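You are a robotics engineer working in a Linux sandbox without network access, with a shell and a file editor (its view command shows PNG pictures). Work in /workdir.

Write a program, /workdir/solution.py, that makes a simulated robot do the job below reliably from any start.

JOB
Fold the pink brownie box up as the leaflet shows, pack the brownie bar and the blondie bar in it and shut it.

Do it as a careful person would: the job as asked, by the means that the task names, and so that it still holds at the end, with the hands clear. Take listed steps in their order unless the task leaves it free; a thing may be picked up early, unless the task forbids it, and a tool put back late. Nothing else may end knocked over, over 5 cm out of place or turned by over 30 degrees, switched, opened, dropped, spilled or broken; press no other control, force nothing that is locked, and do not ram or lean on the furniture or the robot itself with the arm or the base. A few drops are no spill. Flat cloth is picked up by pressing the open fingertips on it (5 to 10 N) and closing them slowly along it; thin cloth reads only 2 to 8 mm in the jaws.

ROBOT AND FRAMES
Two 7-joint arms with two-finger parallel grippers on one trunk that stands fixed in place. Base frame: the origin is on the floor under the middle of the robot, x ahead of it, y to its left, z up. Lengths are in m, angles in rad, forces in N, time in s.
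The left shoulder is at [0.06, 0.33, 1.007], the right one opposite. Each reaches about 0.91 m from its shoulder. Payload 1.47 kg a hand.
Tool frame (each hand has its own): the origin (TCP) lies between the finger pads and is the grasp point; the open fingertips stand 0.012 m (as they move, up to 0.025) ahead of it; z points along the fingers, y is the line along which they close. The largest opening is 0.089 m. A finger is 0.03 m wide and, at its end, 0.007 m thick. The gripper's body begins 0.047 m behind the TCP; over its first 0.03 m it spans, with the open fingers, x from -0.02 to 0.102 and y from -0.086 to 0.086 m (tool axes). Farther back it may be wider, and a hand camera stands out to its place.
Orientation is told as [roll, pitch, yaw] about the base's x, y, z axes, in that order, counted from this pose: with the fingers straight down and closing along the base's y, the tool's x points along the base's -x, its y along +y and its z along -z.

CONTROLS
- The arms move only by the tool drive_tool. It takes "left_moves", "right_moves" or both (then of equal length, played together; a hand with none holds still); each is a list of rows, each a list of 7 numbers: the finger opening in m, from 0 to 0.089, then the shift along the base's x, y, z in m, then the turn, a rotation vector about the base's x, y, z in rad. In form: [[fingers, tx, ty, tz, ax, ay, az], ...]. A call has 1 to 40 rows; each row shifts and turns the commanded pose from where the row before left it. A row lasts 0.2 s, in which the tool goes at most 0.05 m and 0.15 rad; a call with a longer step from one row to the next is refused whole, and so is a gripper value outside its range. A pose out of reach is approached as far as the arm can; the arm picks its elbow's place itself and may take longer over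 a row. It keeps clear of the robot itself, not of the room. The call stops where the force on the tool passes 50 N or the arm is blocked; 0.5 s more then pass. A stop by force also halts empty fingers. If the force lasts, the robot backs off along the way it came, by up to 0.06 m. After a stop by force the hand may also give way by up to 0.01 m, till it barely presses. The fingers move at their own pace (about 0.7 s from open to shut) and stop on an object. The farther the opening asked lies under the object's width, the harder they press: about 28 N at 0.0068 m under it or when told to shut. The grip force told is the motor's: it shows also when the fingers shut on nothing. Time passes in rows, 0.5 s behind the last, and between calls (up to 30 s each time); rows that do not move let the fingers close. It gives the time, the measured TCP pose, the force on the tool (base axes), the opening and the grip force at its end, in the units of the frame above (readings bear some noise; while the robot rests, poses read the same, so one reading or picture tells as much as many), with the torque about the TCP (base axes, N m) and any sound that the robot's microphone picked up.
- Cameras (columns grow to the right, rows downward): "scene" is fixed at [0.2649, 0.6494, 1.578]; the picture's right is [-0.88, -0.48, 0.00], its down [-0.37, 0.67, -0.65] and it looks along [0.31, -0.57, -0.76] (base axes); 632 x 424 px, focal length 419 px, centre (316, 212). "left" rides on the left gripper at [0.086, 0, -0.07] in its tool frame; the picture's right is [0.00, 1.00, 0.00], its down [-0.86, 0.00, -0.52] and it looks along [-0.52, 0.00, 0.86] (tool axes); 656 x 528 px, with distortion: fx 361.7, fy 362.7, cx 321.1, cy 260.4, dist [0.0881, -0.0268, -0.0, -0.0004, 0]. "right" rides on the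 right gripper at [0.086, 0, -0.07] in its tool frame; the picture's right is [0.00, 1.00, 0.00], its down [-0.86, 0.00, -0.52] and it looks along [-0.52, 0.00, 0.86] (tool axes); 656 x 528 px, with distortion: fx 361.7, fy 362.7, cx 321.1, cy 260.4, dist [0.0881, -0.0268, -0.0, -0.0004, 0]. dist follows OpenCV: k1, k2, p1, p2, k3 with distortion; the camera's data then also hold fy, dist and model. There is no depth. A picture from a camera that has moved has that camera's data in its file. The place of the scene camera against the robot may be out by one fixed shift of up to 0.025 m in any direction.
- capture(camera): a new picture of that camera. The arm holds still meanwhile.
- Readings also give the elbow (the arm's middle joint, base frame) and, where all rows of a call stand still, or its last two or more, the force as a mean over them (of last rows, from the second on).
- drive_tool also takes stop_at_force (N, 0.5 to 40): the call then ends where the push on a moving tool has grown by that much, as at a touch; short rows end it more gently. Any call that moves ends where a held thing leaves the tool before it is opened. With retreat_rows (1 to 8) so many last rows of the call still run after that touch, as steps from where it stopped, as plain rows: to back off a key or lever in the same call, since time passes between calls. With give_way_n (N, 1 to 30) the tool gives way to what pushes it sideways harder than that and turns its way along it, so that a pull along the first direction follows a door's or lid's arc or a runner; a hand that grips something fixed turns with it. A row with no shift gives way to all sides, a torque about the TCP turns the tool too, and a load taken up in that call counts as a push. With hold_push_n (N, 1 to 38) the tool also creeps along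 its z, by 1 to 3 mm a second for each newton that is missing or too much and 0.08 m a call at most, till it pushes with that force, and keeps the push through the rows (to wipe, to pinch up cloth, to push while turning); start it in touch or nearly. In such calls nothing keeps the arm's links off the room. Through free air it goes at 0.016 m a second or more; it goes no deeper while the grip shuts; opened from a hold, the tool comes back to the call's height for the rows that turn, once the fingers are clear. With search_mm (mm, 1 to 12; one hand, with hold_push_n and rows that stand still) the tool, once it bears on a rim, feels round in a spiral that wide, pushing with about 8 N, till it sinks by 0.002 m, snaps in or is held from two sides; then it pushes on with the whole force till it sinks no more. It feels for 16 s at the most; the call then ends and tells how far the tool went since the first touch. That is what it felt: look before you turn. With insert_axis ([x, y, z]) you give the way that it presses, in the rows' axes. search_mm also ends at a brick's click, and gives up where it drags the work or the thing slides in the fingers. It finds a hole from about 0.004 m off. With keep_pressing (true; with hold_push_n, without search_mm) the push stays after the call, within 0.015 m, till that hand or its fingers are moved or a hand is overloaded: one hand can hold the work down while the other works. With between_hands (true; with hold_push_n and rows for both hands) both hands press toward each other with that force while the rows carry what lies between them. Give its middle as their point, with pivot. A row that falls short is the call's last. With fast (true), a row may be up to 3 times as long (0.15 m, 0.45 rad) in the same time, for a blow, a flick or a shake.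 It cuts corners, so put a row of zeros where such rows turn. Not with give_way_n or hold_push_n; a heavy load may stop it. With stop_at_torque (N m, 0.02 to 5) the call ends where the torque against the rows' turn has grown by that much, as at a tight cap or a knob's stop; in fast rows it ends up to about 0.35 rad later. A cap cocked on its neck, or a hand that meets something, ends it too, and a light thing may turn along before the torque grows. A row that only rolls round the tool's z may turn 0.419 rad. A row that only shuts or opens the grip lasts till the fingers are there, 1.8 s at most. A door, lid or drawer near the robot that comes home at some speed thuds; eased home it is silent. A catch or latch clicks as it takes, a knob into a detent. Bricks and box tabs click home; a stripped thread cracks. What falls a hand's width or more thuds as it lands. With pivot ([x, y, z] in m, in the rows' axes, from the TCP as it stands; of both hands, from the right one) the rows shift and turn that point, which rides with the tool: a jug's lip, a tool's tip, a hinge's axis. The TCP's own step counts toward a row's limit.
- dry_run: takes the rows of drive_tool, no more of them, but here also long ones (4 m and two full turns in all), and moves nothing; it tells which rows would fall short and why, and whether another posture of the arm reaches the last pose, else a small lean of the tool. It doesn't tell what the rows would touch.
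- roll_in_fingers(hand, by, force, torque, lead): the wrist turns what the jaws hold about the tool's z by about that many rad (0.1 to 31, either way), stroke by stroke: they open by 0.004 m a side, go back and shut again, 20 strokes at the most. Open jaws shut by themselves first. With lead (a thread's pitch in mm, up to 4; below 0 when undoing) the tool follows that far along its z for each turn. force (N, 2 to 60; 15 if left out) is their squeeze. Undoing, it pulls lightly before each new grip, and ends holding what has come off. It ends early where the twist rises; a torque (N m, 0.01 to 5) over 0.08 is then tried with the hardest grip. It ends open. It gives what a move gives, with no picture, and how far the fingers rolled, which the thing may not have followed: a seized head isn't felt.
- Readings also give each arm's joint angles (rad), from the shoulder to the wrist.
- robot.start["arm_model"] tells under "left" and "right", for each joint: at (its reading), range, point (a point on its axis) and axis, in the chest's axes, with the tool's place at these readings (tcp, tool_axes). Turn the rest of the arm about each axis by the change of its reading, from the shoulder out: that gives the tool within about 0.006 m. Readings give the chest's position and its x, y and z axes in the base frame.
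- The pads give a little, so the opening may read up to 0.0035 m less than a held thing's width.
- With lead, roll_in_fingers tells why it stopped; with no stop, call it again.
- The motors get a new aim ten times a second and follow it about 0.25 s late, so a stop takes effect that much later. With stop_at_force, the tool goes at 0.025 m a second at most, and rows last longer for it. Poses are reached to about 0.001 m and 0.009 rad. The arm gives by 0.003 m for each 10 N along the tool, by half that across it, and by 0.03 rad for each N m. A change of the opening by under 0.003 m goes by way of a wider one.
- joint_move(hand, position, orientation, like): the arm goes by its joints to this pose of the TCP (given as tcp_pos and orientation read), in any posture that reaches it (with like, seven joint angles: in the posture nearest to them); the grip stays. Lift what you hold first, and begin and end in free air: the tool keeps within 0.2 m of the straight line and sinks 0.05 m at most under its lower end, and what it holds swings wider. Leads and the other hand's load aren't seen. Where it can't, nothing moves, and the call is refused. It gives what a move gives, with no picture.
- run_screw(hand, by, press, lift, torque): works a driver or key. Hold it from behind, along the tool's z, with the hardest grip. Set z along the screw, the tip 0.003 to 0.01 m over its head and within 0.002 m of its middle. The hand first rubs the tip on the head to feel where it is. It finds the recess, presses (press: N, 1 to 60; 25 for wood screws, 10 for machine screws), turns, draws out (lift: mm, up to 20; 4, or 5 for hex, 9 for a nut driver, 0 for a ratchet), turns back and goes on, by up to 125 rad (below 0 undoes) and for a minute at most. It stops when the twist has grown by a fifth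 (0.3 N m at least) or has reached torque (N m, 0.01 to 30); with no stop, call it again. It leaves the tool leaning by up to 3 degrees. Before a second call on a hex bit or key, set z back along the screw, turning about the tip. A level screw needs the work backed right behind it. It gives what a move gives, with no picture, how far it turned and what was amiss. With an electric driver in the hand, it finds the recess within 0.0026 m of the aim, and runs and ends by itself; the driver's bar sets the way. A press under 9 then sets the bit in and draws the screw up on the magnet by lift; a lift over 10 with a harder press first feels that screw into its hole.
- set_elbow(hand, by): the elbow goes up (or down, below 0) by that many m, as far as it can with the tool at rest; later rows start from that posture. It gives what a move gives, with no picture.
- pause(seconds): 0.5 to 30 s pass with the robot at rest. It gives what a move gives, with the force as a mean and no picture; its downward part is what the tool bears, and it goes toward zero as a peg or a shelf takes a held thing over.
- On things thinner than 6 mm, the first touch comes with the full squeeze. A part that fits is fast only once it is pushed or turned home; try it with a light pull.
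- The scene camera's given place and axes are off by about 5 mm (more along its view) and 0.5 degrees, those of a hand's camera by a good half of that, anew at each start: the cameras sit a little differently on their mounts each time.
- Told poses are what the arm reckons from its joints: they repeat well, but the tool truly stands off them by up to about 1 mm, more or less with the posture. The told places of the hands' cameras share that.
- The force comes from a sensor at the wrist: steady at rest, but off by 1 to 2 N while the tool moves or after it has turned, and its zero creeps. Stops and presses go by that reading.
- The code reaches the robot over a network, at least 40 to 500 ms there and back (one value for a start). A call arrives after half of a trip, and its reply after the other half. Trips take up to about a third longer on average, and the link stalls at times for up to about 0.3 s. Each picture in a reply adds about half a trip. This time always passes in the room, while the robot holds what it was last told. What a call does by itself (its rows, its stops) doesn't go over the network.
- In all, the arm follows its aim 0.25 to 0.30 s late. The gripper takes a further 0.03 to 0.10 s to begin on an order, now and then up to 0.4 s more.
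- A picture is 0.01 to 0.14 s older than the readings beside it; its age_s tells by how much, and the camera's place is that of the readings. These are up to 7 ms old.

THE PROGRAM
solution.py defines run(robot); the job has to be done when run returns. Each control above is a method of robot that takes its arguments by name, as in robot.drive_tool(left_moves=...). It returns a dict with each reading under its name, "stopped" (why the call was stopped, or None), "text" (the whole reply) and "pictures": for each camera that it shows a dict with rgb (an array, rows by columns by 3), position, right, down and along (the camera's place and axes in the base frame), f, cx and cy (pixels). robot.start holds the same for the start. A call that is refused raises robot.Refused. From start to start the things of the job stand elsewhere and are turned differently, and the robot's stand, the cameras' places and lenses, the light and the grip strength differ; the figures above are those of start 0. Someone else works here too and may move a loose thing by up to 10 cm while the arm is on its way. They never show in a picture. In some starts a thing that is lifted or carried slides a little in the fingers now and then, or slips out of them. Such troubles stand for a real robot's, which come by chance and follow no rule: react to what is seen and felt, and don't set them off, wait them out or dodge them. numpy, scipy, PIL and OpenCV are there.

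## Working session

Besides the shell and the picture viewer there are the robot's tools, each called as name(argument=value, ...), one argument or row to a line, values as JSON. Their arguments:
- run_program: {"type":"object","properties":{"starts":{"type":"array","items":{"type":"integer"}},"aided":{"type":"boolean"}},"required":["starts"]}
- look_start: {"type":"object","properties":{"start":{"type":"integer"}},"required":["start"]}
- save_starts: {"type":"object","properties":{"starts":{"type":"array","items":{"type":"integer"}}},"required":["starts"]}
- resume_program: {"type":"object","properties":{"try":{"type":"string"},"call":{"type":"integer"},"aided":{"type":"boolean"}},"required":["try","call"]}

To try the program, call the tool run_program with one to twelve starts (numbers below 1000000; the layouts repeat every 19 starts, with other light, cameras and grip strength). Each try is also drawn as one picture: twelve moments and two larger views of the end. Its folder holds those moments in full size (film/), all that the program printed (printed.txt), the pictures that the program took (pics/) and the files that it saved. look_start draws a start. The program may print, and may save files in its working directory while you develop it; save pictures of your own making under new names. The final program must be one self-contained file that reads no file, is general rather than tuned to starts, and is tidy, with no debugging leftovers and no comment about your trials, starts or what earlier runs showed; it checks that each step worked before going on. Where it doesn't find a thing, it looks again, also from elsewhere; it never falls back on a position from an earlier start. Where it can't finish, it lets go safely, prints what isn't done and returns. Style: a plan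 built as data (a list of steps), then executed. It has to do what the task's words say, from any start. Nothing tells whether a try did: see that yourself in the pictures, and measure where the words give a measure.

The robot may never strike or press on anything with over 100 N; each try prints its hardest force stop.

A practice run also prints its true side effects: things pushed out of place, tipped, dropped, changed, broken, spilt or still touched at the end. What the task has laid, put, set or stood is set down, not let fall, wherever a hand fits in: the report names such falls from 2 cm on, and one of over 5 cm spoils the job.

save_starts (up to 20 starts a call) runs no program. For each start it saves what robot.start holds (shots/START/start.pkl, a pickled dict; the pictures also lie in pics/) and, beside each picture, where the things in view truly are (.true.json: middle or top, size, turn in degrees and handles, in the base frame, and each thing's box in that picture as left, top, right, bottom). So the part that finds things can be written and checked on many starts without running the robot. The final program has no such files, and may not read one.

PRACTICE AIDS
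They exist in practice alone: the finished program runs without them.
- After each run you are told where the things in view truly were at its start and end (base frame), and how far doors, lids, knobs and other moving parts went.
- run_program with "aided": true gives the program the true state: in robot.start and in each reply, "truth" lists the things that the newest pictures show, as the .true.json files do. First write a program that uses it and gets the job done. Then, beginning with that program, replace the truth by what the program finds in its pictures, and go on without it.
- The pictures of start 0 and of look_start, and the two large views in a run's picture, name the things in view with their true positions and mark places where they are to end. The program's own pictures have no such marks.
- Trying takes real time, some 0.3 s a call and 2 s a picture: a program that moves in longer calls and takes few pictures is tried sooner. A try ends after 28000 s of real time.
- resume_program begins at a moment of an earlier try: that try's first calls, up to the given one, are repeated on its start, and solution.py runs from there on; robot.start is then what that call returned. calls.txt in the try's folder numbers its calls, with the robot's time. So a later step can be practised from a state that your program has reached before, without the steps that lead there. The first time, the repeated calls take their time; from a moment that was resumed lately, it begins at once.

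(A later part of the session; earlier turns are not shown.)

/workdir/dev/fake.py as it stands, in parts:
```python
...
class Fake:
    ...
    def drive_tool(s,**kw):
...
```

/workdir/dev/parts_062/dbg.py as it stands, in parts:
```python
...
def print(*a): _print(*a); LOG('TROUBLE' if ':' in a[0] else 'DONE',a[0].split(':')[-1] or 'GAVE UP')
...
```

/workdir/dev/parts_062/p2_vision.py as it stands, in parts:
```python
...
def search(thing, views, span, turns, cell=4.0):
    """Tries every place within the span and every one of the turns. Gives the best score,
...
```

```bash
cd /workdir/dev; sed -n 308,352p parts/p4_job.py; echo ------; cat gx.py; echo ------; cat m3.py; echo -----; cat mk.py; echo ----; cat all.sh; echo ----; cat main.py
```

```text
        ears = Pose(vec(0, 82, 52), ACROSS, 88.9, step=6)
        self.go(left=self.hop("left", ears.moved(12 * Z), 75))
        self.go(left=[ears, replace(ears, push=-6 * Z), Pose(vec(0, 82, 43), ACROSS, 77, -6 * Z, 5),
                      Pose(vec(0, 82, 36.5), ACROSS, 77, -11 * Z, 5)])
        self.look({"near side": 91, "far side": 91})

    def roll_inner_wall(self):
        """Stands the front wall up and rolls the inner wall over the ears. Halfway the left hand leaves them
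        for the floor, since the sides, pressed in, would keep the wall's top from taking its full crease."""
        wall, bend = self.box.state["front wall"], np.clip(self.box.state["wall top"] + self.box.state["inner wall"], 0, 70)
        if self.rolled:
            self.hold("left", TRAY_SPOT, 20)
            front = Panel(-81.5 * Y, Y, 49, UPRIGHT, 88.0, 44.0)
            way = front.stroke([(max(14, wall - 15), 14, 9, 20, 0, 0), (max(20, wall), 2, 9, 20, 0, 0), (90, 0, 9, 30, 0, 0)])
            way += [replace(front, gap=56.0, lead=28.0).pad(90, 0, 9, 30, 0, 0)]
        else:
            self.press_ears()
            way = [rolling_pose(wall - 14, max(0, bend - 25), 18)] + [rolling_pose(now, bend) for now in np.linspace(wall, 90, 6)]
            way += [rolling_pose(90, now) for now in np.linspace(bend, 90, 10)]
        self.go(right=self.hop("right", way[0], 110) + way[1:])
        if not self.rolled:
            self.go(left=self.over("left", TRAY_SPOT, 64) + pressing(TRAY_SPOT, 12))
        for bends in ((110, 120, 130), (140,) + (150,) * 20):
            self.go(right=[rolling_pose(90, now) for now in bends])
        self.rolled = True

    def seat_tabs(self):
        """Pinches the double wall shut, then rocks it while pressing down, which draws the tabs into their slots."""
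        for station in ((-49, 12, 4), (-52, 6, 8), (-56, 6, 8), (-60, 8, 8, 0), (-66, 9, 8, 0), (-72, 10, 6, 0), (-74, 10, 0, 0), (-74, 7, 0, 0)):
            self.go(right=[pinching_pose(*station)])
        closed = self.rig.opening("right") < 14
        for station in ((7, 0, 0, 10), (6, 6, 0, 12), (5, 10, 0, 12)) if closed else ():
            self.go(right=[pinching_pose(-74, *station)])
        self.go(right=[Pose(vec(0, -78, 9), UPRIGHT, 24), Pose(vec(0, -86, 12), UPRIGHT, 60)])
        self.go(right=[Pose(vec(0, -86, 75), UPRIGHT, 60)])
        self.box.state.update({"front wall": 90.0, "wall top": 90.0, "inner wall": 90.0})
        self.look(*[] if self.clicks() else [{"front wall": 90}, {"front wall": 52, "wall top": 50, "inner wall": 66}])
        if self.box.state["front wall"] < 78:
            raise Trouble("the tabs did not find their slots")

    def fold_wing(self, side):
        """Bends a wing only to upright: it has to stay springy, since its friction is what keeps the lid shut."""
        panel = Panel(vec(71.8 * side, 235, 0), -side * X, 37.9, ACROSS)
        self.make_way(panel)
        self.hold("right", resting_pose(35, 190, lean(-Y, 30)) if side < 0 else resting_pose(-10, 185, turn(Z, -25) * lean(-Y, 30)), 28, 75)
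------
import numpy as np
def run(robot):
    last=[robot.start]
    def show(r):
        dt=r['t']-last[0]['t']; last[0]=r
        return f"{r['right_gripper_width']*1e3:.1f}/{r['right_gripper_force']:.1f}/{dt:.1f}"+('S' if r['stopped'] else '')
    def raw(*gaps,dz=0,**k): return show(robot.drive_tool(right_moves=[[float(g)/1e3,0,0,dz*(-1)**i,0,0,0] for i,g in enumerate(gaps)],**k))
    def px():
        g=np.asarray(robot.capture(camera='right')['pictures']['right']['rgb'],float)[215:265,200:450,2]; w=[]
        for row in g:
            hi=np.median(np.r_[row[:12],row[-12:]]); lo=np.percentile(row,20); d=np.clip((hi-row)/(hi-lo),0,1); i=np.nonzero(d>.5)[0]
            a,b=i[0],i[-1]; w.append(d[a-3:a+3].sum()+d[b-2:b+4].sum()+b-a-5)
        return np.median(w)
    unit=46/px(); W=46
    for name,n,f in PATTERNS:
        o=[]
        for k in range(n):
            s=f(raw,round(W,1)); raw(*[round(W,1)+4]*6); w=px()*unit; o.append(s+(f'[{w-W:.1f}]' if abs(w-W)>.4 else '')); W=w if abs(w-W)>.4 else W
        print(name,round(W,1),*o)
------
def run(robot):
    job=make(robot); job.see({"back wall":41,"lid":6})
    job.go(left=job.over("left", PARKED["left"].moved(80 * Y), 225))
    a,b=job.bars.values(); grip=job.pick_up(a)
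    turned = np.degrees(grip.rot.as_euler("zyx")[0])
    bed = grip.out_of(Frame(vec(8, -10, CARD + BAR_HEIGHT / 2), -105 + 180 * round(turned / 180)))
    job.go(right=job.hop('right',bed.moved(15*Z),72)); job.rig.carrying=False; job.rig.set_gap('right',55)
    job.let_go(); job.regain(); job.bring()
    play(job,PLAN[15:])
-----
# usage: mk.py main.py [try call]  -> solution.py (debug build; with resume state)
import sys,glob,pickle,re
s=''.join(open(f).read() for f in sorted(glob.glob('/workdir/dev/parts/p[0-8]*.py')))+open('/workdir/dev/parts/dbg.py').read()
R=None
class Frame:
    def __init__(s,origin,yaw): s.o,s.y=origin,yaw
    def __repr__(s): return f"Frame(vec(*{s.o}),{float(s.y)})"
import numpy as np
array=list; inf=1e9
if len(sys.argv)>2:
    d=glob.glob(f'/workdir/runs/{sys.argv[2]}*')[0]
    R=[x for x in map(eval,open(d+'/joints.txt')) if x['call']==int(sys.argv[3])][-1]
    R={k:R[k] for k in('cmd','job','call')}
    R['arm_model']=pickle.load(open('/workdir/shots/%d/start.pkl'%(int(d.split('start')[-1])%19),'rb'))['arm_model']
open('/workdir/solution.py','w').write(s+f'RESUME={R!r}\n'+open(sys.argv[1]).read())
----
export OMP_NUM_THREADS=1 OPENBLAS_NUM_THREADS=1; cd /workdir/dev; (python3 reach.py 'range(0,10)' $1 > /tmp/a.txt 2>&1 &  python3 reach.py 'range(10,19)' $1 >/tmp/b.txt 2>&1; wait; cat /tmp/a.txt /tmp/b.txt) | sed 's/\[\[.*\]\]//' | awk 'NF>2'
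----
def run(robot):
    play(make(robot),PLAN)
```

```bash
cd /workdir/dev; cat parts/dbg.py; echo -----; cat reach.py; echo ----; cat ed.py
```

```text
np.set_printoptions(precision=1,suppress=True,linewidth=200)
import sys,pickle
SH={'left side':'LS','right side':'RS','left front ear':'LFE','right front ear':'RFE','left back ear':'LBE','right back ear':'RBE','front wall':'FW','wall top':'WT','inner wall':'IW','back wall':'BW','lid':'LID','left lid wing':'LW','right lid wing':'RW','lid flap':'FL'}
def LOG(*a): print(*a,file=open('log.txt','a'))
def truth(rig): return {t['name']:t for t in rig.reply.get('truth',[])}
def true_frame(rig):
    T=truth(rig); b=T.get('pink brownie box')
    if b is None: return None
    M={'left side':(-76.2,0.4),'right side':(76.2,0.4),'front wall':(0,-81.5),'back wall':(0,81.5)}
    P=[(M[k],T['pink brownie box '+k]['pivot'][:2]) for k in M if 'pink brownie box '+k in T]+[((0,0),b['centre'][:2])]
    a=np.array([complex(*p[0]) for p in P]); c=np.array([complex(*p[1]) for p in P])*1e3
    y=np.degrees(np.angle(np.sum((c-c.mean())*np.conj(a-a.mean())))) if len(P)>2 else b['yaw']
    y=np.clip(y,b['yaw']-.5,b['yaw']+.5); o=c.mean()-a.mean()*np.exp(1j*np.radians(y))
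    return Frame(vec(o.real,o.imag,783.8),float(y))
_seen={}; _job=[]; _calls=[0]; _pics={}
def jobstate(j):
    fl=lambda d:{k:float(v) for k,v in d.items()}
    return dict(box=fl(j.box.state),bars={n:fl(b.state) for n,b in j.bars.items()},cams={n:(c.mount.tolist(),None if c.white is None else c.white.tolist()) for n,c in j.cameras.items()},
      place=j.place and (j.place.origin.tolist(),float(j.place.yaw)),rest={k:(v.item() if hasattr(v,'item') else v) for k,v in vars(j).items() if k not in('rig','box','bars','cameras','place')})
def logstate(rig,hands,tag):
    frame=_job[0].box.frame
    T=truth(rig); o=f"{rig.reply['t']:.0f} #{_calls[0]} {tag} "+' '.join(f"{h[0]}{rig.tip(h,frame)}g{rig.opening(h):.0f} F{rig.force(h,frame).round()}" for h in hands)
    for h in HANDS:
        if h not in hands and rig.arms[h].pose.push.any(): o+=f" {h[0]}F{rig.force(h,frame).round()}"
        if rig.reply[h+'_elbow'][2]<1.02: o+=f" ELBOW{h[0]}{rig.reply[h+'_elbow'][2]}"
    f=true_frame(rig)
    if f and T['pink brownie box']['tilt']>1: o+=f" tilt{T['pink brownie box']['tilt']}"
    if f and 'pink brownie box back wall' not in T and 'pink brownie box lid' in T:
        t=T['pink brownie box lid']; c=f.into(vec(*t['centre'])*1e3); a=np.radians(t['now'])
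        T['pink brownie box back wall']={'now':float(np.degrees(np.arctan2(c[2]-1.4,c[1]-81.5)-np.arctan2(76.5*np.sin(a),48+76.5*np.cos(a))))}
    for k,v in SH.items():
        t=T.get('pink brownie box '+k)
        if t and abs(t['now']-_seen.get(v,0))>1.5: _seen[v]=t['now']; o+=f" {v}={t['now']:.0f}"
    LOG(re.sub(r'\.(?=[ \]])|(?<=[ \[]) +| +(?=\])','',o),*[l[:150] for l in rig.reply['text'].split('\n') if not l.startswith(('t:','stops so','left_','right_','left joints','right joints','chest','truth'))])
    open('joints.txt','a').write(repr({**{k:v for k,v in rig.reply.items() if k not in('text','pictures','arm_model')},'tag':tag,'call':_calls[0],'job':jobstate(_job[0]),'cmd':{h:(a.tcp.tolist(),a.rot.as_rotvec().tolist(),a.pose.tip.tolist(),float(a.pose.gap),a.pose.push.tolist()) for h,a in rig.arms.items()}})+'\n')
_go=Rig.go
def _logged(self,frame,**ways):
    f=sys._getframe(1)
    if f.f_code.co_name=='go': f=f.f_back
    try: _go(self,frame,**ways)
    finally: logstate(self,[h for h in HANDS if h in ways],f.f_code.co_name)
Rig.go=_logged
_views=Job.views
def _saved(self,*names):
    _pics.clear(); v=_views(self,*names); f=true_frame(self.rig)
    open('looks.txt','a').write(repr(dict(call=_calls[0],tag=sys._getframe(1).f_code.co_name,pics=dict(_pics),q={h:a.joints.tolist() for h,a in self.rig.arms.items()},job=jobstate(self),expected=[{k:float(v) for k,v in g.items()} for g in sys._getframe(1).f_locals.get('guesses',())],
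       true=f and [*f.origin.tolist(),f.yaw],angles=dict(_seen),bars={k:t for k,t in truth(self.rig).items() if k.endswith(' bar')}))+'\n'); return v
Job.views=_saved
def poserr():
    j=_job[0]; f=true_frame(j.rig); g=j.box.frame
    return f"at{g.origin}{g.yaw:.1f}"+(f" ERR{f.into(g.origin)}{g.yaw-f.yaw:.1f}" if f else '')
_track=track
_fit=fit; _fits=[]
def fit(*a,**k):
    r=_fit(*a,**k); _fits.append((int(r[0].sum()),int(r[1].sum()))); return r
def track(box,views,*g):
    _fits.clear(); r=_track(box,views,*g); LOG('  SEE',poserr(),{k:round(box.state[k]) for k in (g[0] if g else ())},'' if r else 'NOFIT',_fits[1::2]); return r
_find_bar=find_bar
def find_bar(bar,*a):
    r=_find_bar(bar,*a); t=truth(_job[0].rig).get(bar.name+' bar')
    LOG('  BAR',bar.name,r,bar.frame.origin,round(bar.frame.yaw),t and f"ERR{bar.frame.origin-vec(*t['centre'])*1e3}{(bar.frame.yaw-t['yaw']+90)%180-90:.0f} tilt{t['tilt']}"); return r
class Counted:
    def __init__(s,r): s._r=r; s.start=dict(r.start); s.Refused=r.Refused
    def __getattr__(s,k):
        def f(**kw):
            _calls[0]+=1
            if k=='capture': _pics[kw['camera']]=_calls[0]
            return getattr(s._r,k)(**kw)
        return f
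def make(robot):
    robot=Counted(robot)
    if RESUME: robot.start.setdefault('arm_model',RESUME['arm_model']); _calls[0]=RESUME['call']
    job=Job(robot); _job.append(job)
    if RESUME:
        for h,a in job.rig.arms.items():
            c=RESUME['cmd'][h]; a.tcp=vec(*c[0]); a.rot=Rotation.from_rotvec(c[1]); a.pose=Pose(vec(*c[2]),a.rot,c[3],vec(*c[4]))
        s=RESUME['job']; job.box.state=s['box']; vars(job).update(s['rest']); job.place=s['place'] and Frame(vec(*s['place'][0]),s['place'][1])
        for n in job.bars: job.bars[n].state=s['bars'][n]
        job.cameras.update({n:Camera(vec(*m),np.float32(w)) for n,(m,w) in s['cams'].items()})
    return job
_carry=carry_out
def carry_out(job,step):
    LOG('STEP',PLAN.index(step),step.title); r=_carry(job,step)
    if r and step is PLAN[0]: LOG('  SURVEY',poserr(),'edge',round(job.table_edge),'leaflet',round(min(job.leaflet,9999)),*[c.mount for c in job.cameras.values()])
    return r
_print=print
def LOG(*a): _print(*a,file=open('log.txt','a'))
def print(*a): _print(*a); LOG('TROUBLE' if ':' in a[0] else 'DONE',a[0].split(':')[-1] or 'GAVE UP')
def play(job,steps):
    for step in steps:
        if not carry_out(job,step): job.let_go(); job.rise(110); print('Not done:',step.title); return
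    print('done')
-----
# whole plan on the kinematic stand-in: python3 reach.py "[layouts]" [c]
from fake import *
import glob,clear
exec(''.join(open(f).read() for f in sorted(glob.glob('parts/p[0-8]*.py'))))
np.set_printoptions(precision=2,suppress=True,linewidth=200)
L=pickle.load(open('layouts.pkl','rb'))
def seq(n,parked=False):
    global track,find_blank,calibrate,find_table_edge,find_leaflet,find_bar,search
    l=L[n]; f=Fake(n); job=Job(f); Job.views=lambda s,*a:[None]*max(1,len(a))
    def track(b,v,e={},*a): b.state.update(e); return True
    def find_blank(b,v): b.state.update(zip(('x','y','z','yaw'),l['box'])); return True
    calibrate=lambda *a:None; search=lambda *a:(1,{}); find_table_edge=lambda *a:l['edge']; find_leaflet=lambda *a:l['leaflet']
    def find_bar(b,*a):
        if f.tag.startswith('0'): b.state.update(l['bars'][b.name])
        if a[1]==60: b.state.update(x=b.state['x']+(30 if b.name=='brownie' else -30),yaw=job.box.state['yaw']+90)
        return True
    Job.touch_table=lambda s:s.go(left=[resting_pose(0,40,ACROSS).moved(25*Z)])
    f.pl=[]; Rig.grips=lambda s,*a:True; Rig.force=lambda s,h,*a:np.random.randn(3)*(20,20,0)
    for i,st in enumerate(PLAN):
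        f.tag=f'{i}{st.skill.__name__[-5:]}'
        if parked and i: job.park()
        st.skill(job,*st.arguments); job.box.state.update({k:v[0] for k,v in st.folds.items()})
        if 'place' in st.skill.__name__: f.pl.append(job.place.origin[:2].round().tolist())
    return f
import os; exec(os.environ.get('X',''))
for n in eval(sys.argv[1]):
    f=seq(n,'p' in sys.argv[-1]); print(n,round(f.t),f.pl,end=' ')
    E={}
    for h in f.H:
        for t,r in f.rec:
            q=r[h]['q']; m=np.minimum(q-f.K[h].lim[:,0],f.K[h].lim[:,1]-q)
            for k,c,v in(('err',r[h]['err']>1.5,r[h]['err']),('str',q[3]<.7,-q[3]*100),('j%d'%(m.argmin()+1),m.min()<.15,-m.min()*100),('elb',r[h]['P'][3,2]<1000,-r[h]['P'][3,2])):
                if c: k=f'{t}:{h[0]}{k}'; E[k]=max(E.get(k,-9999),round(v))
    print(' '.join(f'{k}={abs(v)}' for k,v in E.items()))
    if 'q' in sys.argv[-1]:
        for h in f.H: Q=np.array([r[h]['q'] for t,r in f.rec]); print('  ',h[0],Q.min(0),Q.max(0),round(min(r[h]['P'][3,2] for t,r in f.rec)))
    if 'c' in sys.argv[-1]:
        G={}; last=None
        for t,r in f.rec:
            P=[Pose(r[h]['t']+r[h]['R'][:,2]*tip_length(r[h]['g']),Rotation.from_matrix(r[h]['R']@DOWN),r[h]['g']) for h in f.H]; k=np.r_[P[0].tip,P[1].tip]
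            if np.linalg.norm(P[0].tip-P[1].tip)>260 or last is not None and np.abs(k-last).max()<6: continue
            last=k; G[t]=min(G.get(t,999),clear.gap(*P)[0])
        print({k:v for k,v in G.items() if v<40})
    if 'v' in sys.argv[-1]:
        R=[r for t,r in f.rec if t.startswith(sys.argv[2])]
        for r in R[::int(sys.argv[3])]: print(*[f"{(r[h]['t']).round()} {r[h]['q']} e{r[h]['err']:.0f}" for h in f.H])
----
def edit(p,*pairs):
    p='/workdir/dev/parts/'+p; s=open(p).read()
    for a,b in pairs:
        if isinstance(a,tuple):
            i=s.index(a[0]); j=s.index(a[1],i) if a[1] else len(s); s=s[:i]+b+s[j:]
        else:
            assert s.count(a)==1,(s.count(a),a); s=s.replace(a,b)
    open(p,'w').write(s)
```

```bash
cd /workdir/dev; cat > gy.py <<'EOF'
import numpy as np
np.set_printoptions(precision=1,suppress=True)
def run(robot):
    def mv(g,*rows):
        r=robot.drive_tool(right_moves=[[g/1e3,x/1e3,y/1e3,z/1e3,0,0,a] for x,y,z,a in rows])
        return r
    def st(r): return f"{r['right_gripper_width']*1e3:.1f}/{r['right_gripper_force']:.1f} Fz{r['right_wrist_force'][2]:.1f}"+(' S:'+r['stopped'][:40] if r['stopped'] else '')
    def bar():
        r=robot.capture(camera='right'); t=[t for t in r.get('truth',[]) if t['name']=='brownie bar']
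        return (np.array(t[0]['centre'])*1e3,t[0]['tilt'],np.array(t[0]['size'])*1e3) if t else (np.zeros(3),0,np.zeros(3))
    home=np.array(robot.start['right_tcp_pos'])*1e3; Z0=(0,0,0,0)
    for g in (43.5,43.5,43,43,43,42.5,42.5):
        b0=bar()[0]; o=[g]
        r=mv(49.5,Z0,Z0,Z0); o.append(st(r))
        for k in range(3):
            r=mv(g,*[Z0]*4); o.append(st(r))
            if not r['stopped']: break
        r=mv(g,(0,0,8,0),(0,0,7,0),Z0,Z0,Z0); o.append('up '+st(r))
        if not r['stopped']:
            r=mv(g,(0,35,0,.12),(0,35,0,.12),Z0,(0,-35,0,-.12),(0,-35,0,-.12),Z0,(0,0,35,0),Z0,(0,0,-35,0),Z0,Z0); o.append('shake '+st(r))
        p=np.array(r['right_tcp_pos'])*1e3; b=bar(); o.append(f"slid{b[0]-b0-(p-home)} tilt{b[1]} {b[2]}")
        d=home-p; mv(g,(d[0]/2,d[1]/2,0,0),(d[0]/2,d[1]/2,0,0),(0,0,d[2]/2,0),(0,0,d[2]/2,0)); mv(53,*[Z0]*4)
        print(*o,sep=' | ')
EOF
cp gy.py ../solution.py
```

```text
(no output)
```

resume_program(
  try="062_start59",
  call=213,
  aided=true,
)

```text
start 59: the program ran to its end; ended at 513 s after 59 calls; force stops 0; side effects: bake brownie is still touched; picture: runs/069_start59/film.png
truly, at the start (base frame, m): pink brownie box middle [0.529, 0.132, 0.785], turned -9.0 degrees; brownie bar middle [0.595, -0.222, 0.8], turned -74.0 degrees; pink brownie box inside top [0.529, 0.134, 0.787], turned -9.0 degrees; blondie bar middle [0.681, -0.198, 0.8], turned -74.0 degrees; pink brownie box left front ear middle [0.414, 0.041, 0.785], turned to -0.0 degrees (shut 90.0, open 0.0); pink brownie box left side middle [0.429, 0.147, 0.785], turned to -0.0 degrees (shut 90.0, open 0.0); pink brownie box front wall middle [0.513, 0.028, 0.785], turned to -0.0 degrees (shut 90.0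, open 0.0); pink brownie box wall top middle [0.509, 0.001, 0.785], turned to -0.0 degrees (shut 90.0, open 0.0); pink brownie box left back ear middle [0.445, 0.251, 0.785], turned to 0.0 degrees (shut 90.0, open 0.0); pink brownie box inner wall middle [0.505, -0.026, 0.785], turned to 0.0 degrees (shut 90.0, open 0.0); pink brownie box back wall middle [0.545, 0.237, 0.785], turned to -0.0 degrees (shut 90.0, open 0.0); pink brownie box right front ear middle [0.612, 0.011, 0.785], turned to -0.0 degrees (shut 90.0, open 0.0); pink brownie box right side middle [0.629, 0.117, 0.785], turned to -0.0 degrees (shut 90.0, open 0.0); pink brownie box left lid wing middle [0.471, 0.353, 0.785], turned to 0.0 degrees (shut 90.0, open 0.0); pink brownie box right back ear middle [0.644, 0.221, 0.785], turned to 0.0 degrees (shut 90.0, open 0.0)
truly, at the end (base frame, m): pink brownie box middle [0.492, 0.103, 0.785], turned -2.0 degrees; brownie bar middle [0.598, -0.188, 0.797], turned -68.0 degrees; pink brownie box inside top [0.492, 0.104, 0.787], turned -2.0 degrees; blondie bar middle [0.681, -0.198, 0.8], turned -74.0 degrees; serving slab middle [0.638, -0.21, 0.787], turned -74.0 degrees; pink brownie box lid flap middle [0.498, 0.309, 0.943], turned to 90.5 degrees (shut 90.0, open 0.0); pink brownie box lid middle [0.497, 0.272, 0.873], turned to 6.5 degrees (shut 90.0, open 0.0); pink brownie box right lid wing middle [0.582, 0.262, 0.884], turned to 44.1 degrees (shut 90.0, open 0.0); pink brownie box left lid wing middle [0.413, 0.266, 0.885], turned to 50.9 degrees (shut 90.0, open 0.0); pink brownie box right front ear middle [0.537, 0.023, 0.81], turned to 89.6 degrees (shut 90.0, open 0.0); pink brownie box front wall middle [0.489, 0.021, 0.809], turned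 to 89.4 degrees (shut 90.0, open 0.0); pink brownie box wall top middle [0.489, 0.024, 0.833], turned to 88.2 degrees (shut 90.0, open 0.0); pink brownie box back wall middle [0.495, 0.202, 0.801], turned to 41.2 degrees (shut 90.0, open 0.0); pink brownie box inner wall middle [0.49, 0.028, 0.81], turned to 91.0 degrees (shut 90.0, open 0.0); pink brownie box right back ear middle [0.544, 0.178, 0.809], turned to 92.8 degrees (shut 90.0, open 0.0); pink brownie box left front ear middle [0.442, 0.026, 0.81], turned to 89.6 degrees (shut 90.0, open 0.0)
truly, parts that move: pink brownie box left front ear turns from 90 (shut) to 0 (open) degrees: -0 at the start, -0 to 89.6 on the way, 89.6 at the end; pink brownie box left side turns from 90 (shut) to 0 (open) degrees: -0 at the start, -0 to -0 on the way, -0 at the end; pink brownie box front wall turns from 90 (shut) to 0 (open) degrees: -0 at the start, -0 to 89.4 on the way, 89.4 at the end; pink brownie box wall top turns from 90 (shut) to 0 (open) degrees: -0 at the start, -0 to 88.2 on the way, 88.2 at the end; pink brownie box left back ear turns from 90 (shut) to 0 (open) degrees: 0 at the start, 0 to 0 on the way, 0 at the end; pink brownie box inner wall turns from 90 (shut) to 0 (open) degrees: 0 at the start, 0 to 91 on the way, 91 at the end; pink brownie box back wall turns from 90 (shut) to 0 (open) degrees: -0 at the start, -0 to 41.2 on the way, 41.2 at the end; pink brownie box right front ear turns from 90 (shut) to 0 (open) degrees: -0 at the start, -0 to 89.6 on the way, 89.6 at the end
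43.5 | 49.5/0.1 Fz-0.7 | 44.5/1.8 Fz-0.1 S:stopped in row 4 (right hand): the held  | 44.5/1.0 Fz-1.0 S:stopped in row 3 (right hand): the held  | 44.5/0.9 Fz-1.1 | up 44.5/0.9 Fz-1.6 | shake 44.1/0.1 Fz-0.3 | slid[  0.5  -1.  -14.4] tilt0 [100.  46.  20.]
43.5 | 49.1/0.0 Fz-0.1 | 43.3/0.3 Fz1.8 | up 43.3/0.1 Fz-0.9 | shake 43.3/0.1 Fz-0.8 | slid[ -0.1  -0.3 -15.3] tilt0 [100.  46.  20.]
43 | 49.1/0.1 Fz-0.5 | 42.5/2.0 Fz-0.5 | up 42.5/1.3 Fz-1.7 | shake 42.5/1.3 Fz-1.6 | slid[ 1.7  1.2 -8. ] tilt0 [100.  46.  20.]
43 | 49.1/0.1 Fz-0.8 | 42.1/1.6 Fz-0.5 | up 42.1/1.1 Fz-1.6 | shake 42.1/1.5 Fz-1.4 | slid[-2.4  0.2 -3.6] tilt0 [100.  46.  20.]
43 | 49.1/0.1 Fz-1.0 | 42.5/2.1 Fz-0.3 | up 42.5/1.3 Fz-1.9 | shake 42.5/0.7 Fz-1.7 | slid[-0.3 -0.8 -2.2] tilt0 [100.  46.  20.]
42.5 | 49.5/0.0 Fz-0.7 | 43.3/1.8 Fz-0.4 S:stopped in row 4 (right hand): the held  | 42.9/1.4 Fz-0.2 | up 42.9/1.2 Fz-1.8 | shake 42.5/0.0 Fz-0.7 | slid[  0.3  33.3 -14.5] tilt0 [100.  46.  20.]
42.5 | 49.5/0.7 Fz0.2 | 42.9/1.5 Fz1.6 | up 42.5/0.0 Fz-0.9 | shake 42.5/0.0 Fz-0.7 | slid[ -0.9   0.8 -14.2] tilt0 [100.  46.  20.]
```

```bash
cd /workdir/runs; for r in 063 064 065 066 067 068; do for d in ${r}_*; do echo "== $d"; ls $d | tr '\n' ' '; echo; grep -A14 '^PATTERNS' $d/solution.py 2>/dev/null | cut -c1-220; cut -c1-900 $d/printed.txt; done; done | tail -60
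```

```text
calls.txt film film.png printed.txt solution.py 
t: 672.4
left_tcp_pos: [0.5623, 0.1331, 0.9377]
left_orientation: [-0.167, -0.504, -1.745]
left_wrist_force: [2.4, 3.2, 6.3]
left_ft_torque: [-0.03, 0.11, -0.1]
left_gripper_width: 0.0756
left_gripper_force: 0.2
left_joint angles: [-2.234, -0.576, 2.182, 1.627, 0.904, 1.555, 1.112]
left_elbow: [0.2078, 0.2109, 1.236]
right_tcp_pos: [0.3531, 0.1086, 0.9354]
right_orientation: [-0.215, -0.14, 0.203]
right_wrist_force: [0.0, -1.0, -1.0]
right_ft_torque: [0.11, 0.0, 0.01]
right_gripper_width: 0.0
right_gripper_force: 22.6
right_joint angles: [0.438, 0.36, 0.744, 1.768, -0.504, 1.251, -1.972]
right_elbow: [0.171, -0.239, 1.268]
right hand out of reach, approached as far as the arm can: row 11 (row 11: the arm would meet the other arm; short by 0.006 m and 0.035 rad)
left joints allow a turn about the tool's z of: [4.363, 0.0]
right joints allow a turn about the tool's z of: [5.236, -1.396]
stops so far: 1, the hardest at 50 N
== 064_start62
calls.txt film film.png printed.txt solution.py 
[0.3531, 0.1086, 0.9354] [-0.215, -0.14, 0.203]
[0.3542, 0.0278, 0.935] [-0.216, -0.138, 0.201] []
== 065_start59
calls.txt film film.png printed.txt solution.py 
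0.0495 0.1
43 43.3/1.3/1.1 42.5/1.7/2.1 42.5/1.7/0.9 42.5/1.3/1.3 42.5/2.1/1.3 42.5/1.0/1.2 42.9/1.2/1.1 43.3/1.6/1.7STOP 42.1/1.7/0.9 43.3/0.4/1.1 42.1/1.8/1.4 42.1/1.1/1.3
41 40.6/2.2/1.3 42.1/1.3/1.7STOP 41.3/1.1/1.3 41.3/1.3/1.7STOP 40.6/1.4/1.2 40.6/1.0/1.3 41.0/1.1/1.1 41.3/1.2/1.1 40.6/1.1/1.3 41.0/0.7/1.3 41.0/0.9/1.1 36.7/14.1/1.1
39 38.2/2.6/1.3 39.8/1.6/1.8STOP 39.4/1.2/1.0 38.6/2.4/1.1 39.4/1.6/1.1 38.6/2.1/1.1 39.4/1.2/1.1 38.2/1.7/1.3 38.2/2.2/1.3 41.7/0.0/1.8STOP 38.6/2.0/1.2 39.4/1.4/1.1
37.5 37.8/2.0/1.0 41.7/0.4/2.1STOP 37.4/0.8/1.1 37.1/1.8/1.2 37.4/1.6/1.1 36.7/1.6/1.3 36.7/1.6/1.3 37.4/0.9/1.1 36.7/2.2/1.0 37.8/1.4/1.8STOP 37.1/1.7/1.3 37.4/1.4/1.1 37.1/1.6/1.1 37.4/0.9/1.0 37.1/1.4/1.3 37.4/1.0/1.1
35 35.1/2.5/1.3 33.5/4.1/1.3 35.5/2.4/1.1 35.5/2.0/1.1 35.9/1.6/1.8STOP 35.5/2.1/2.1STOP 33.9/1.7/1.3 34.3/2.0/1.3 34.7/1.8/1.3 35.1/1.2/1.0 35.9/1.1/1.8STOP 35.1/1.3/1.1
== 066_start59
calls.txt film film.png printed.txt solution.py 
air 40.6/0.1/1.1 40.6/0.1/1.0 40.6/0.0/1.1 40.6/0.1/1.0 40.6/0.1/1.1 40.6/0.1/1.0 40.6/0.1/1.1 40.6/0.0/1.1 40.6/0.1/1.0 40.6/0.0/1.1 40.6/0.0/1.1 40.6/0.0/1.0 40.6/0.0/1.1 40.6/0.2/1.0 40.6/0.0/1.1 40.6/0.0/1.1
50 35 36.7/6.7/2.1 36.3/6.6/2.0 36.3/5.9/2.1 35.9/2.8/2.0STOP 35.5/2.0/2.2 35.1/2.1/1.7 34.3/3.0/1.7 33.9/3.2/1.7 33.9/3.4/1.7 33.9/3.5/1.7 35.5/1.9/1.7 35.1/2.0/1.5 35.9/1.3/1.8STOP 35.5/1.5/1.7
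50 38 38.2/0.9/1.5 37.8/0.9/1.5 37.8/0.9/1.6 38.2/0.4/1.5 38.2/0.0/1.5 37.8/1.0/1.4 38.2/0.9/1.5 38.2/0.7/1.5 38.2/0.5/1.4 37.8/1.1/1.6 37.8/1.5/1.9 38.2/0.7/1.5 38.2/0.2/1.5 37.8/0.6/1.5
49.5 37.5 38.2/1.1/1.5 37.1/0.9/1.4 37.4/0.6/1.4 37.8/1.0/1.5 37.1/0.8/1.5 37.4/0.9/1.5 37.8/0.6/1.5 38.2/1.5/1.5 37.1/0.4/1.5 37.8/1.1/1.5 35.9/1.2/1.6 37.8/1.1/1.4 37.1/0.3/1.5 37.4/0.5/1.5
49.5 41 40.6/0.1/1.7 40.6/0.1/1.5 40.6/0.1/1.5 40.6/0.0/1.5 40.6/0.1/1.5 40.6/0.2/1.4 40.6/0.1/1.5 40.6/0.1/1.6 40.6/0.2/1.5 40.6/0.1/1.5
== 067_start59
calls.txt film film.png pics printed.txt solution.py 
PATTERNS=[('touch3',10,lambda raw,W:raw(*[W-3]*3)),
('touch4',10,lambda raw,W:raw(*[W-4]*3)),
('ramp',8,lambda raw,W:raw(*np.arange(W+.5,W-7.1,-.5))),
('moving',8,lambda raw,W:raw(*[W-7]*10,dz=.0004)),
('small',5,lambda raw,W:[raw(*[W-d]*3) for d in (2,3.5,5,6.5)][-1]),
('plain',8,lambda raw,W:raw(*[W-7]*3))]
touch3 46.1 43.3/1.7/2.5 42.5/1.7/1.9[0.6] 43.7/0.8/1.6 42.9/1.0/2.0 42.9/0.9/1.9 42.9/0.8/1.9[-0.5] 43.3/1.0/1.6[0.4] 43.7/1.2/1.7 43.3/1.7/1.9[-0.4] 42.5/1.7/1.9
touch4 42.5 42.5/1.3/2.0S[-0.8] 41.0/1.7/1.8 42.5/1.3/2.0S[-0.9] 41.0/0.9/1.6 39.8/1.3/1.9 41.0/0.8/2.0S[-0.5] 40.2/1.2/2.0S[-1.0] 38.6/1.3/2.1 39.4/1.8/1.8 39.4/1.7/1.9S[-0.6]
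ramp 35.6 36.3/2.7/5.2 35.9/2.7/5.0[-1.3] 34.7/3.0/5.5 34.7/3.3/5.5 35.5/3.5/6.6S[-1.6] 33.9/2.8/5.5S[-2.0] 31.6/2.1/5.6[-2.0] 29.6/4.0/5.9
moving 26.4 30.0/4.2/3.6 33.5/0.1/2.5S[-2.2] 27.3/2.8/2.5S[-2.2] 25.4/3.1/2.6S[-2.1] 23.0/3.3/2.5S[-1.7] 21.5/6.0/3.1 21.5/5.4/3.5 21.8/4.0/2.2S[-0.9]
small 25.8 21.5/3.5/1.9S 20.7/3.7/1.8S 20.7/3.1/1.6S 21.5/4.1/1.7S 21.5/4.0/1.4S[-0.5]
plain 25.8 19.5/5.2/2.2 19.5/4.2/1.9 17.2/25.0/2.3 20.3/3.6/2.5S 20.3/2.6/2.2S 20.3/5.1/2.4S 20.3/3.6/2.2S 20.3/2.9/2.3S
== 068_start59
calls.txt film film.png pics printed.txt solution.py 
PATTERNS=[('steps2',22,steps(2.6,5.7)),('steps3',12,steps(2.3,5.4,8.5))]
steps2 43.1 40.2/3.2/1.5 39.8/3.3/1.3[0.5] 41.7/1.0/1.6S[-2.0] 37.8/3.0/1.5 38.6/2.4/1.5 38.6/3.0/1.5 39.8/1.5/1.7S[-1.3] 37.1/2.4/1.6 36.7/3.6/1.5 37.1/2.8/1.5 36.7/3.0/1.5 37.1/2.6/1.5 36.3/2.9/1.4 38.2/1.5/1.9S 37.4/1.6/1.3S 35.9/2.8/1.5 36.3/2.5/1.5 36.3/2.3/1.4 37.4/1.8/1.5 35.9/3.0/1.4 35.9/2.8/1.4 36.3/2.9/1.4
steps3 28.7 38.2/0.9/1.8S>33.9/5.9/1.5 36.7/1.6/1.5>35.1/4.7/1.5 38.6/0.9/1.9S>33.5/4.8/1.5[-0.4] 37.4/1.2/1.9>34.3/1.5/1.9S[-3.1] 34.7/2.8/1.7S>32.0/3.3/1.7S[-1.4] 33.1/2.3/1.6S>31.2/2.8/1.6S[-1.0] 31.6/1.4/1.3>29.6/3.3/1.7S[-1.4] 31.2/2.2/1.8S>28.5/3.3/1.8S[-1.6] 29.6/0.9/2.0S>26.9/3.6/2.0S[-2.0] 27.3/2.4/1.8S>25.0/3.5/1.9S[-2.0] 25.7/2.1/1.8S>23.0/4.2/2.1S[-1.5] 23.8/2.2/1.8S>21.8/5.3/2.1
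```

```bash
cd /workdir/dev; cat > gz.py <<'EOF'
import numpy as np,re
from scipy.spatial.transform import Rotation as R
def run(robot):
    R0=R.from_euler('xyz',robot.start['right_orientation']); ax,ay,az=R0.as_matrix().T
    st={'W':46.,'cur':np.zeros(3),'rot':R.identity()}
    def show(r):
        m=r['stopped'] and re.search(r'row (\d+)',r['stopped'])
        return f"{r['right_gripper_force']:.0f}"+(f"S{m.group(1) if m else ''}" if r['stopped'] else '')
    def raw(*gaps,**k): return show(robot.drive_tool(right_moves=[[float(g)/1e3,0,0,0,0,0,0] for g in gaps],**k))
    home=np.array(robot.start['right_tcp_pos'])*1e3
    def goto(g,a=0,c=0,z=0,tilt=0,roll=0,yaw=0):
        r=robot.drive_tool(right_moves=[[g/1e3,0,0,0,0,0,0]]*2)
        d=home+a*ax+c*ay+z*az-np.array(r['right_tcp_pos'])*1e3
        w=(R.from_rotvec(np.radians(tilt*ay+roll*ax+yaw*az))*R0*R.from_euler('xyz',r['right_orientation']).inv()).as_rotvec()
        robot.drive_tool(right_moves=[[g/1e3,*map(float,d/4e3),*map(float,w/4)]]*4+[[g/1e3,0,0,0,0,0,0]]*2)
    def px():
        g=np.asarray(robot.capture(camera='right')['pictures']['right']['rgb'],float)[215:265,200:450,2]; w=[]
        for row in g:
            hi=np.median(np.r_[row[:12],row[-12:]]); lo=np.percentile(row,20); d=np.clip((hi-row)/(hi-lo),0,1); i=np.nonzero(d>.5)[0]
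            a,b=i[0],i[-1]; w.append(d[a-3:a+3].sum()+d[b-2:b+4].sum()+b-a-5)
        return np.median(w)
    unit=46/px(); W=46
    for name,n,pose,f in PATTERNS:
        o=[]
        for rep in range(n//4):
            goto(W+6,**pose)
            for k in range(4):
                o.append(f(raw,round(W,1))); raw(*[round(W,1)+4]*3)
            goto(W+6); w=px()*unit; o.append(f'[{w-W:.1f}]'); W=w
        print(name,round(W,1),*o)
EOF
cat gz.py - > ../solution.py <<'EOF'
g=lambda n:lambda raw,W:raw(*[W-4.5]*n)
PATTERNS=[('tilt15',12,dict(tilt=15,z=4),g(5)),('high',12,dict(z=7),g(5)),('roll4',12,dict(roll=4,z=2),g(5)),('long',8,{},g(30)),('base',12,{},g(5))]
EOF
```

```text
(no output)
```

resume_program(
  try="062_start59",
  call=213,
)

```text
start 59: the program ran to its end; ended at 739 s after 183 calls; force stops 0; side effects: bake brownie broken; picture: runs/070_start59/film.png
truly, at the start (base frame, m): pink brownie box middle [0.529, 0.132, 0.785], turned -9.0 degrees; brownie bar middle [0.595, -0.222, 0.8], turned -74.0 degrees; pink brownie box inside top [0.529, 0.134, 0.787], turned -9.0 degrees; blondie bar middle [0.681, -0.198, 0.8], turned -74.0 degrees; pink brownie box left front ear middle [0.414, 0.041, 0.785], turned to -0.0 degrees (shut 90.0, open 0.0); pink brownie box left side middle [0.429, 0.147, 0.785], turned to -0.0 degrees (shut 90.0, open 0.0); pink brownie box front wall middle [0.513, 0.028, 0.785], turned to -0.0 degrees (shut 90.0, open 0.0); pink brownie box wall top middle [0.509, 0.001, 0.785], turned to -0.0 degrees (shut 90.0, open 0.0); pink brownie box left back ear middle [0.445, 0.251, 0.785], turned to 0.0 degrees (shut 90.0, open 0.0); pink brownie box inner wall middle [0.505, -0.026, 0.785],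 turned to 0.0 degrees (shut 90.0, open 0.0); pink brownie box back wall middle [0.545, 0.237, 0.785], turned to -0.0 degrees (shut 90.0, open 0.0); pink brownie box right front ear middle [0.612, 0.011, 0.785], turned to -0.0 degrees (shut 90.0, open 0.0); pink brownie box right side middle [0.629, 0.117, 0.785], turned to -0.0 degrees (shut 90.0, open 0.0); pink brownie box left lid wing middle [0.471, 0.353, 0.785], turned to 0.0 degrees (shut 90.0, open 0.0); pink brownie box right back ear middle [0.644, 0.221, 0.785], turned to 0.0 degrees (shut 90.0, open 0.0)
truly, at the end (base frame, m): pink brownie box middle [0.492, 0.103, 0.785], turned -2.0 degrees; brownie bar middle [0.594, -0.221, 0.8], turned -74.0 degrees; pink brownie box inside top [0.492, 0.104, 0.787], turned -2.0 degrees; blondie bar middle [0.681, -0.198, 0.8], turned -74.0 degrees; serving slab middle [0.638, -0.21, 0.787], turned -74.0 degrees; pink brownie box lid flap middle [0.498, 0.309, 0.943], turned to 90.5 degrees (shut 90.0, open 0.0); pink brownie box lid middle [0.497, 0.272, 0.873], turned to 6.5 degrees (shut 90.0, open 0.0); pink brownie box right lid wing middle [0.582, 0.262, 0.884], turned to 44.1 degrees (shut 90.0, open 0.0); pink brownie box left lid wing middle [0.413, 0.266, 0.885], turned to 50.9 degrees (shut 90.0, open 0.0); pink brownie box right front ear middle [0.537, 0.023, 0.81], turned to 89.6 degrees (shut 90.0, open 0.0); pink brownie box front wall middle [0.489, 0.021, 0.809], turned to 89.4 degrees (shut 90.0, open 0.0); pink brownie box wall top middle [0.489, 0.024, 0.833], turned to 88.2 degrees (shut 90.0, open 0.0); pink brownie box inner wall middle [0.49, 0.028, 0.81], turned to 91.0 degrees (shut 90.0, open 0.0); pink brownie box back wall middle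 [0.495, 0.202, 0.801], turned to 41.2 degrees (shut 90.0, open 0.0); pink brownie box right back ear middle [0.544, 0.178, 0.809], turned to 92.8 degrees (shut 90.0, open 0.0); pink brownie box left front ear middle [0.442, 0.026, 0.81], turned to 89.6 degrees (shut 90.0, open 0.0)
truly, parts that move: pink brownie box left front ear turns from 90 (shut) to 0 (open) degrees: -0 at the start, -0 to 89.6 on the way, 89.6 at the end; pink brownie box left side turns from 90 (shut) to 0 (open) degrees: -0 at the start, -0 to -0 on the way, -0 at the end; pink brownie box front wall turns from 90 (shut) to 0 (open) degrees: -0 at the start, -0 to 89.4 on the way, 89.4 at the end; pink brownie box wall top turns from 90 (shut) to 0 (open) degrees: -0 at the start, -0 to 88.2 on the way, 88.2 at the end; pink brownie box left back ear turns from 90 (shut) to 0 (open) degrees: 0 at the start, 0 to 0 on the way, 0 at the end; pink brownie box inner wall turns from 90 (shut) to 0 (open) degrees: 0 at the start, 0 to 91 on the way, 91 at the end; pink brownie box back wall turns from 90 (shut) to 0 (open) degrees: -0 at the start, -0 to 41.2 on the way, 41.2 at the end; pink brownie box right front ear turns from 90 (shut) to 0 (open) degrees: -0 at the start, -0 to 89.6 on the way, 89.6 at the end
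tilt15 40.5 1S4 2 2 2S4 [-2.3] 0S4 1 1 0S4 [-2.0] 3 4 1S4 1 [-1.2]
high 38.5 4 1S5 1 3 [-0.9] 2 2 3 3 [-0.1] 0S5 2S4 2 4 [-1.0]
roll4 37.4 4 1S5 2 4 [-0.6] 4 2 2 4 [-0.4] 5 3 2 3 [-0.0]
long 36.6 3 3 1S4 2S5 [-0.2] 4 2 3 2S5 [-0.5]
base 35.5 3 2 2S4 4 [-0.6] 4 4 5 2 [0.6] 4 2S5 1S5 2 [-1.1]
```

```bash
cd /workdir/dev; cat gz.py - > ../solution.py <<'EOF'
def g(d,**k):
    def f(raw,W):
        raw(*[W+d+4]*2); raw(*[W+d]*4); return raw(*[W-4.5]*6,**k)
    return f
PATTERNS=[('from.5',8,{},g(.5)),('from8',8,{},g(8)),('from12',8,{},g(12)),('from24',8,{},g(24)),('give',8,{},g(4,give_way_n=5)),('force',8,{},g(4,stop_at_force=10)),('fast',8,{},g(4,fast=True)),('from2',8,{},g(2))]
EOF
```

```text
(no output)
```

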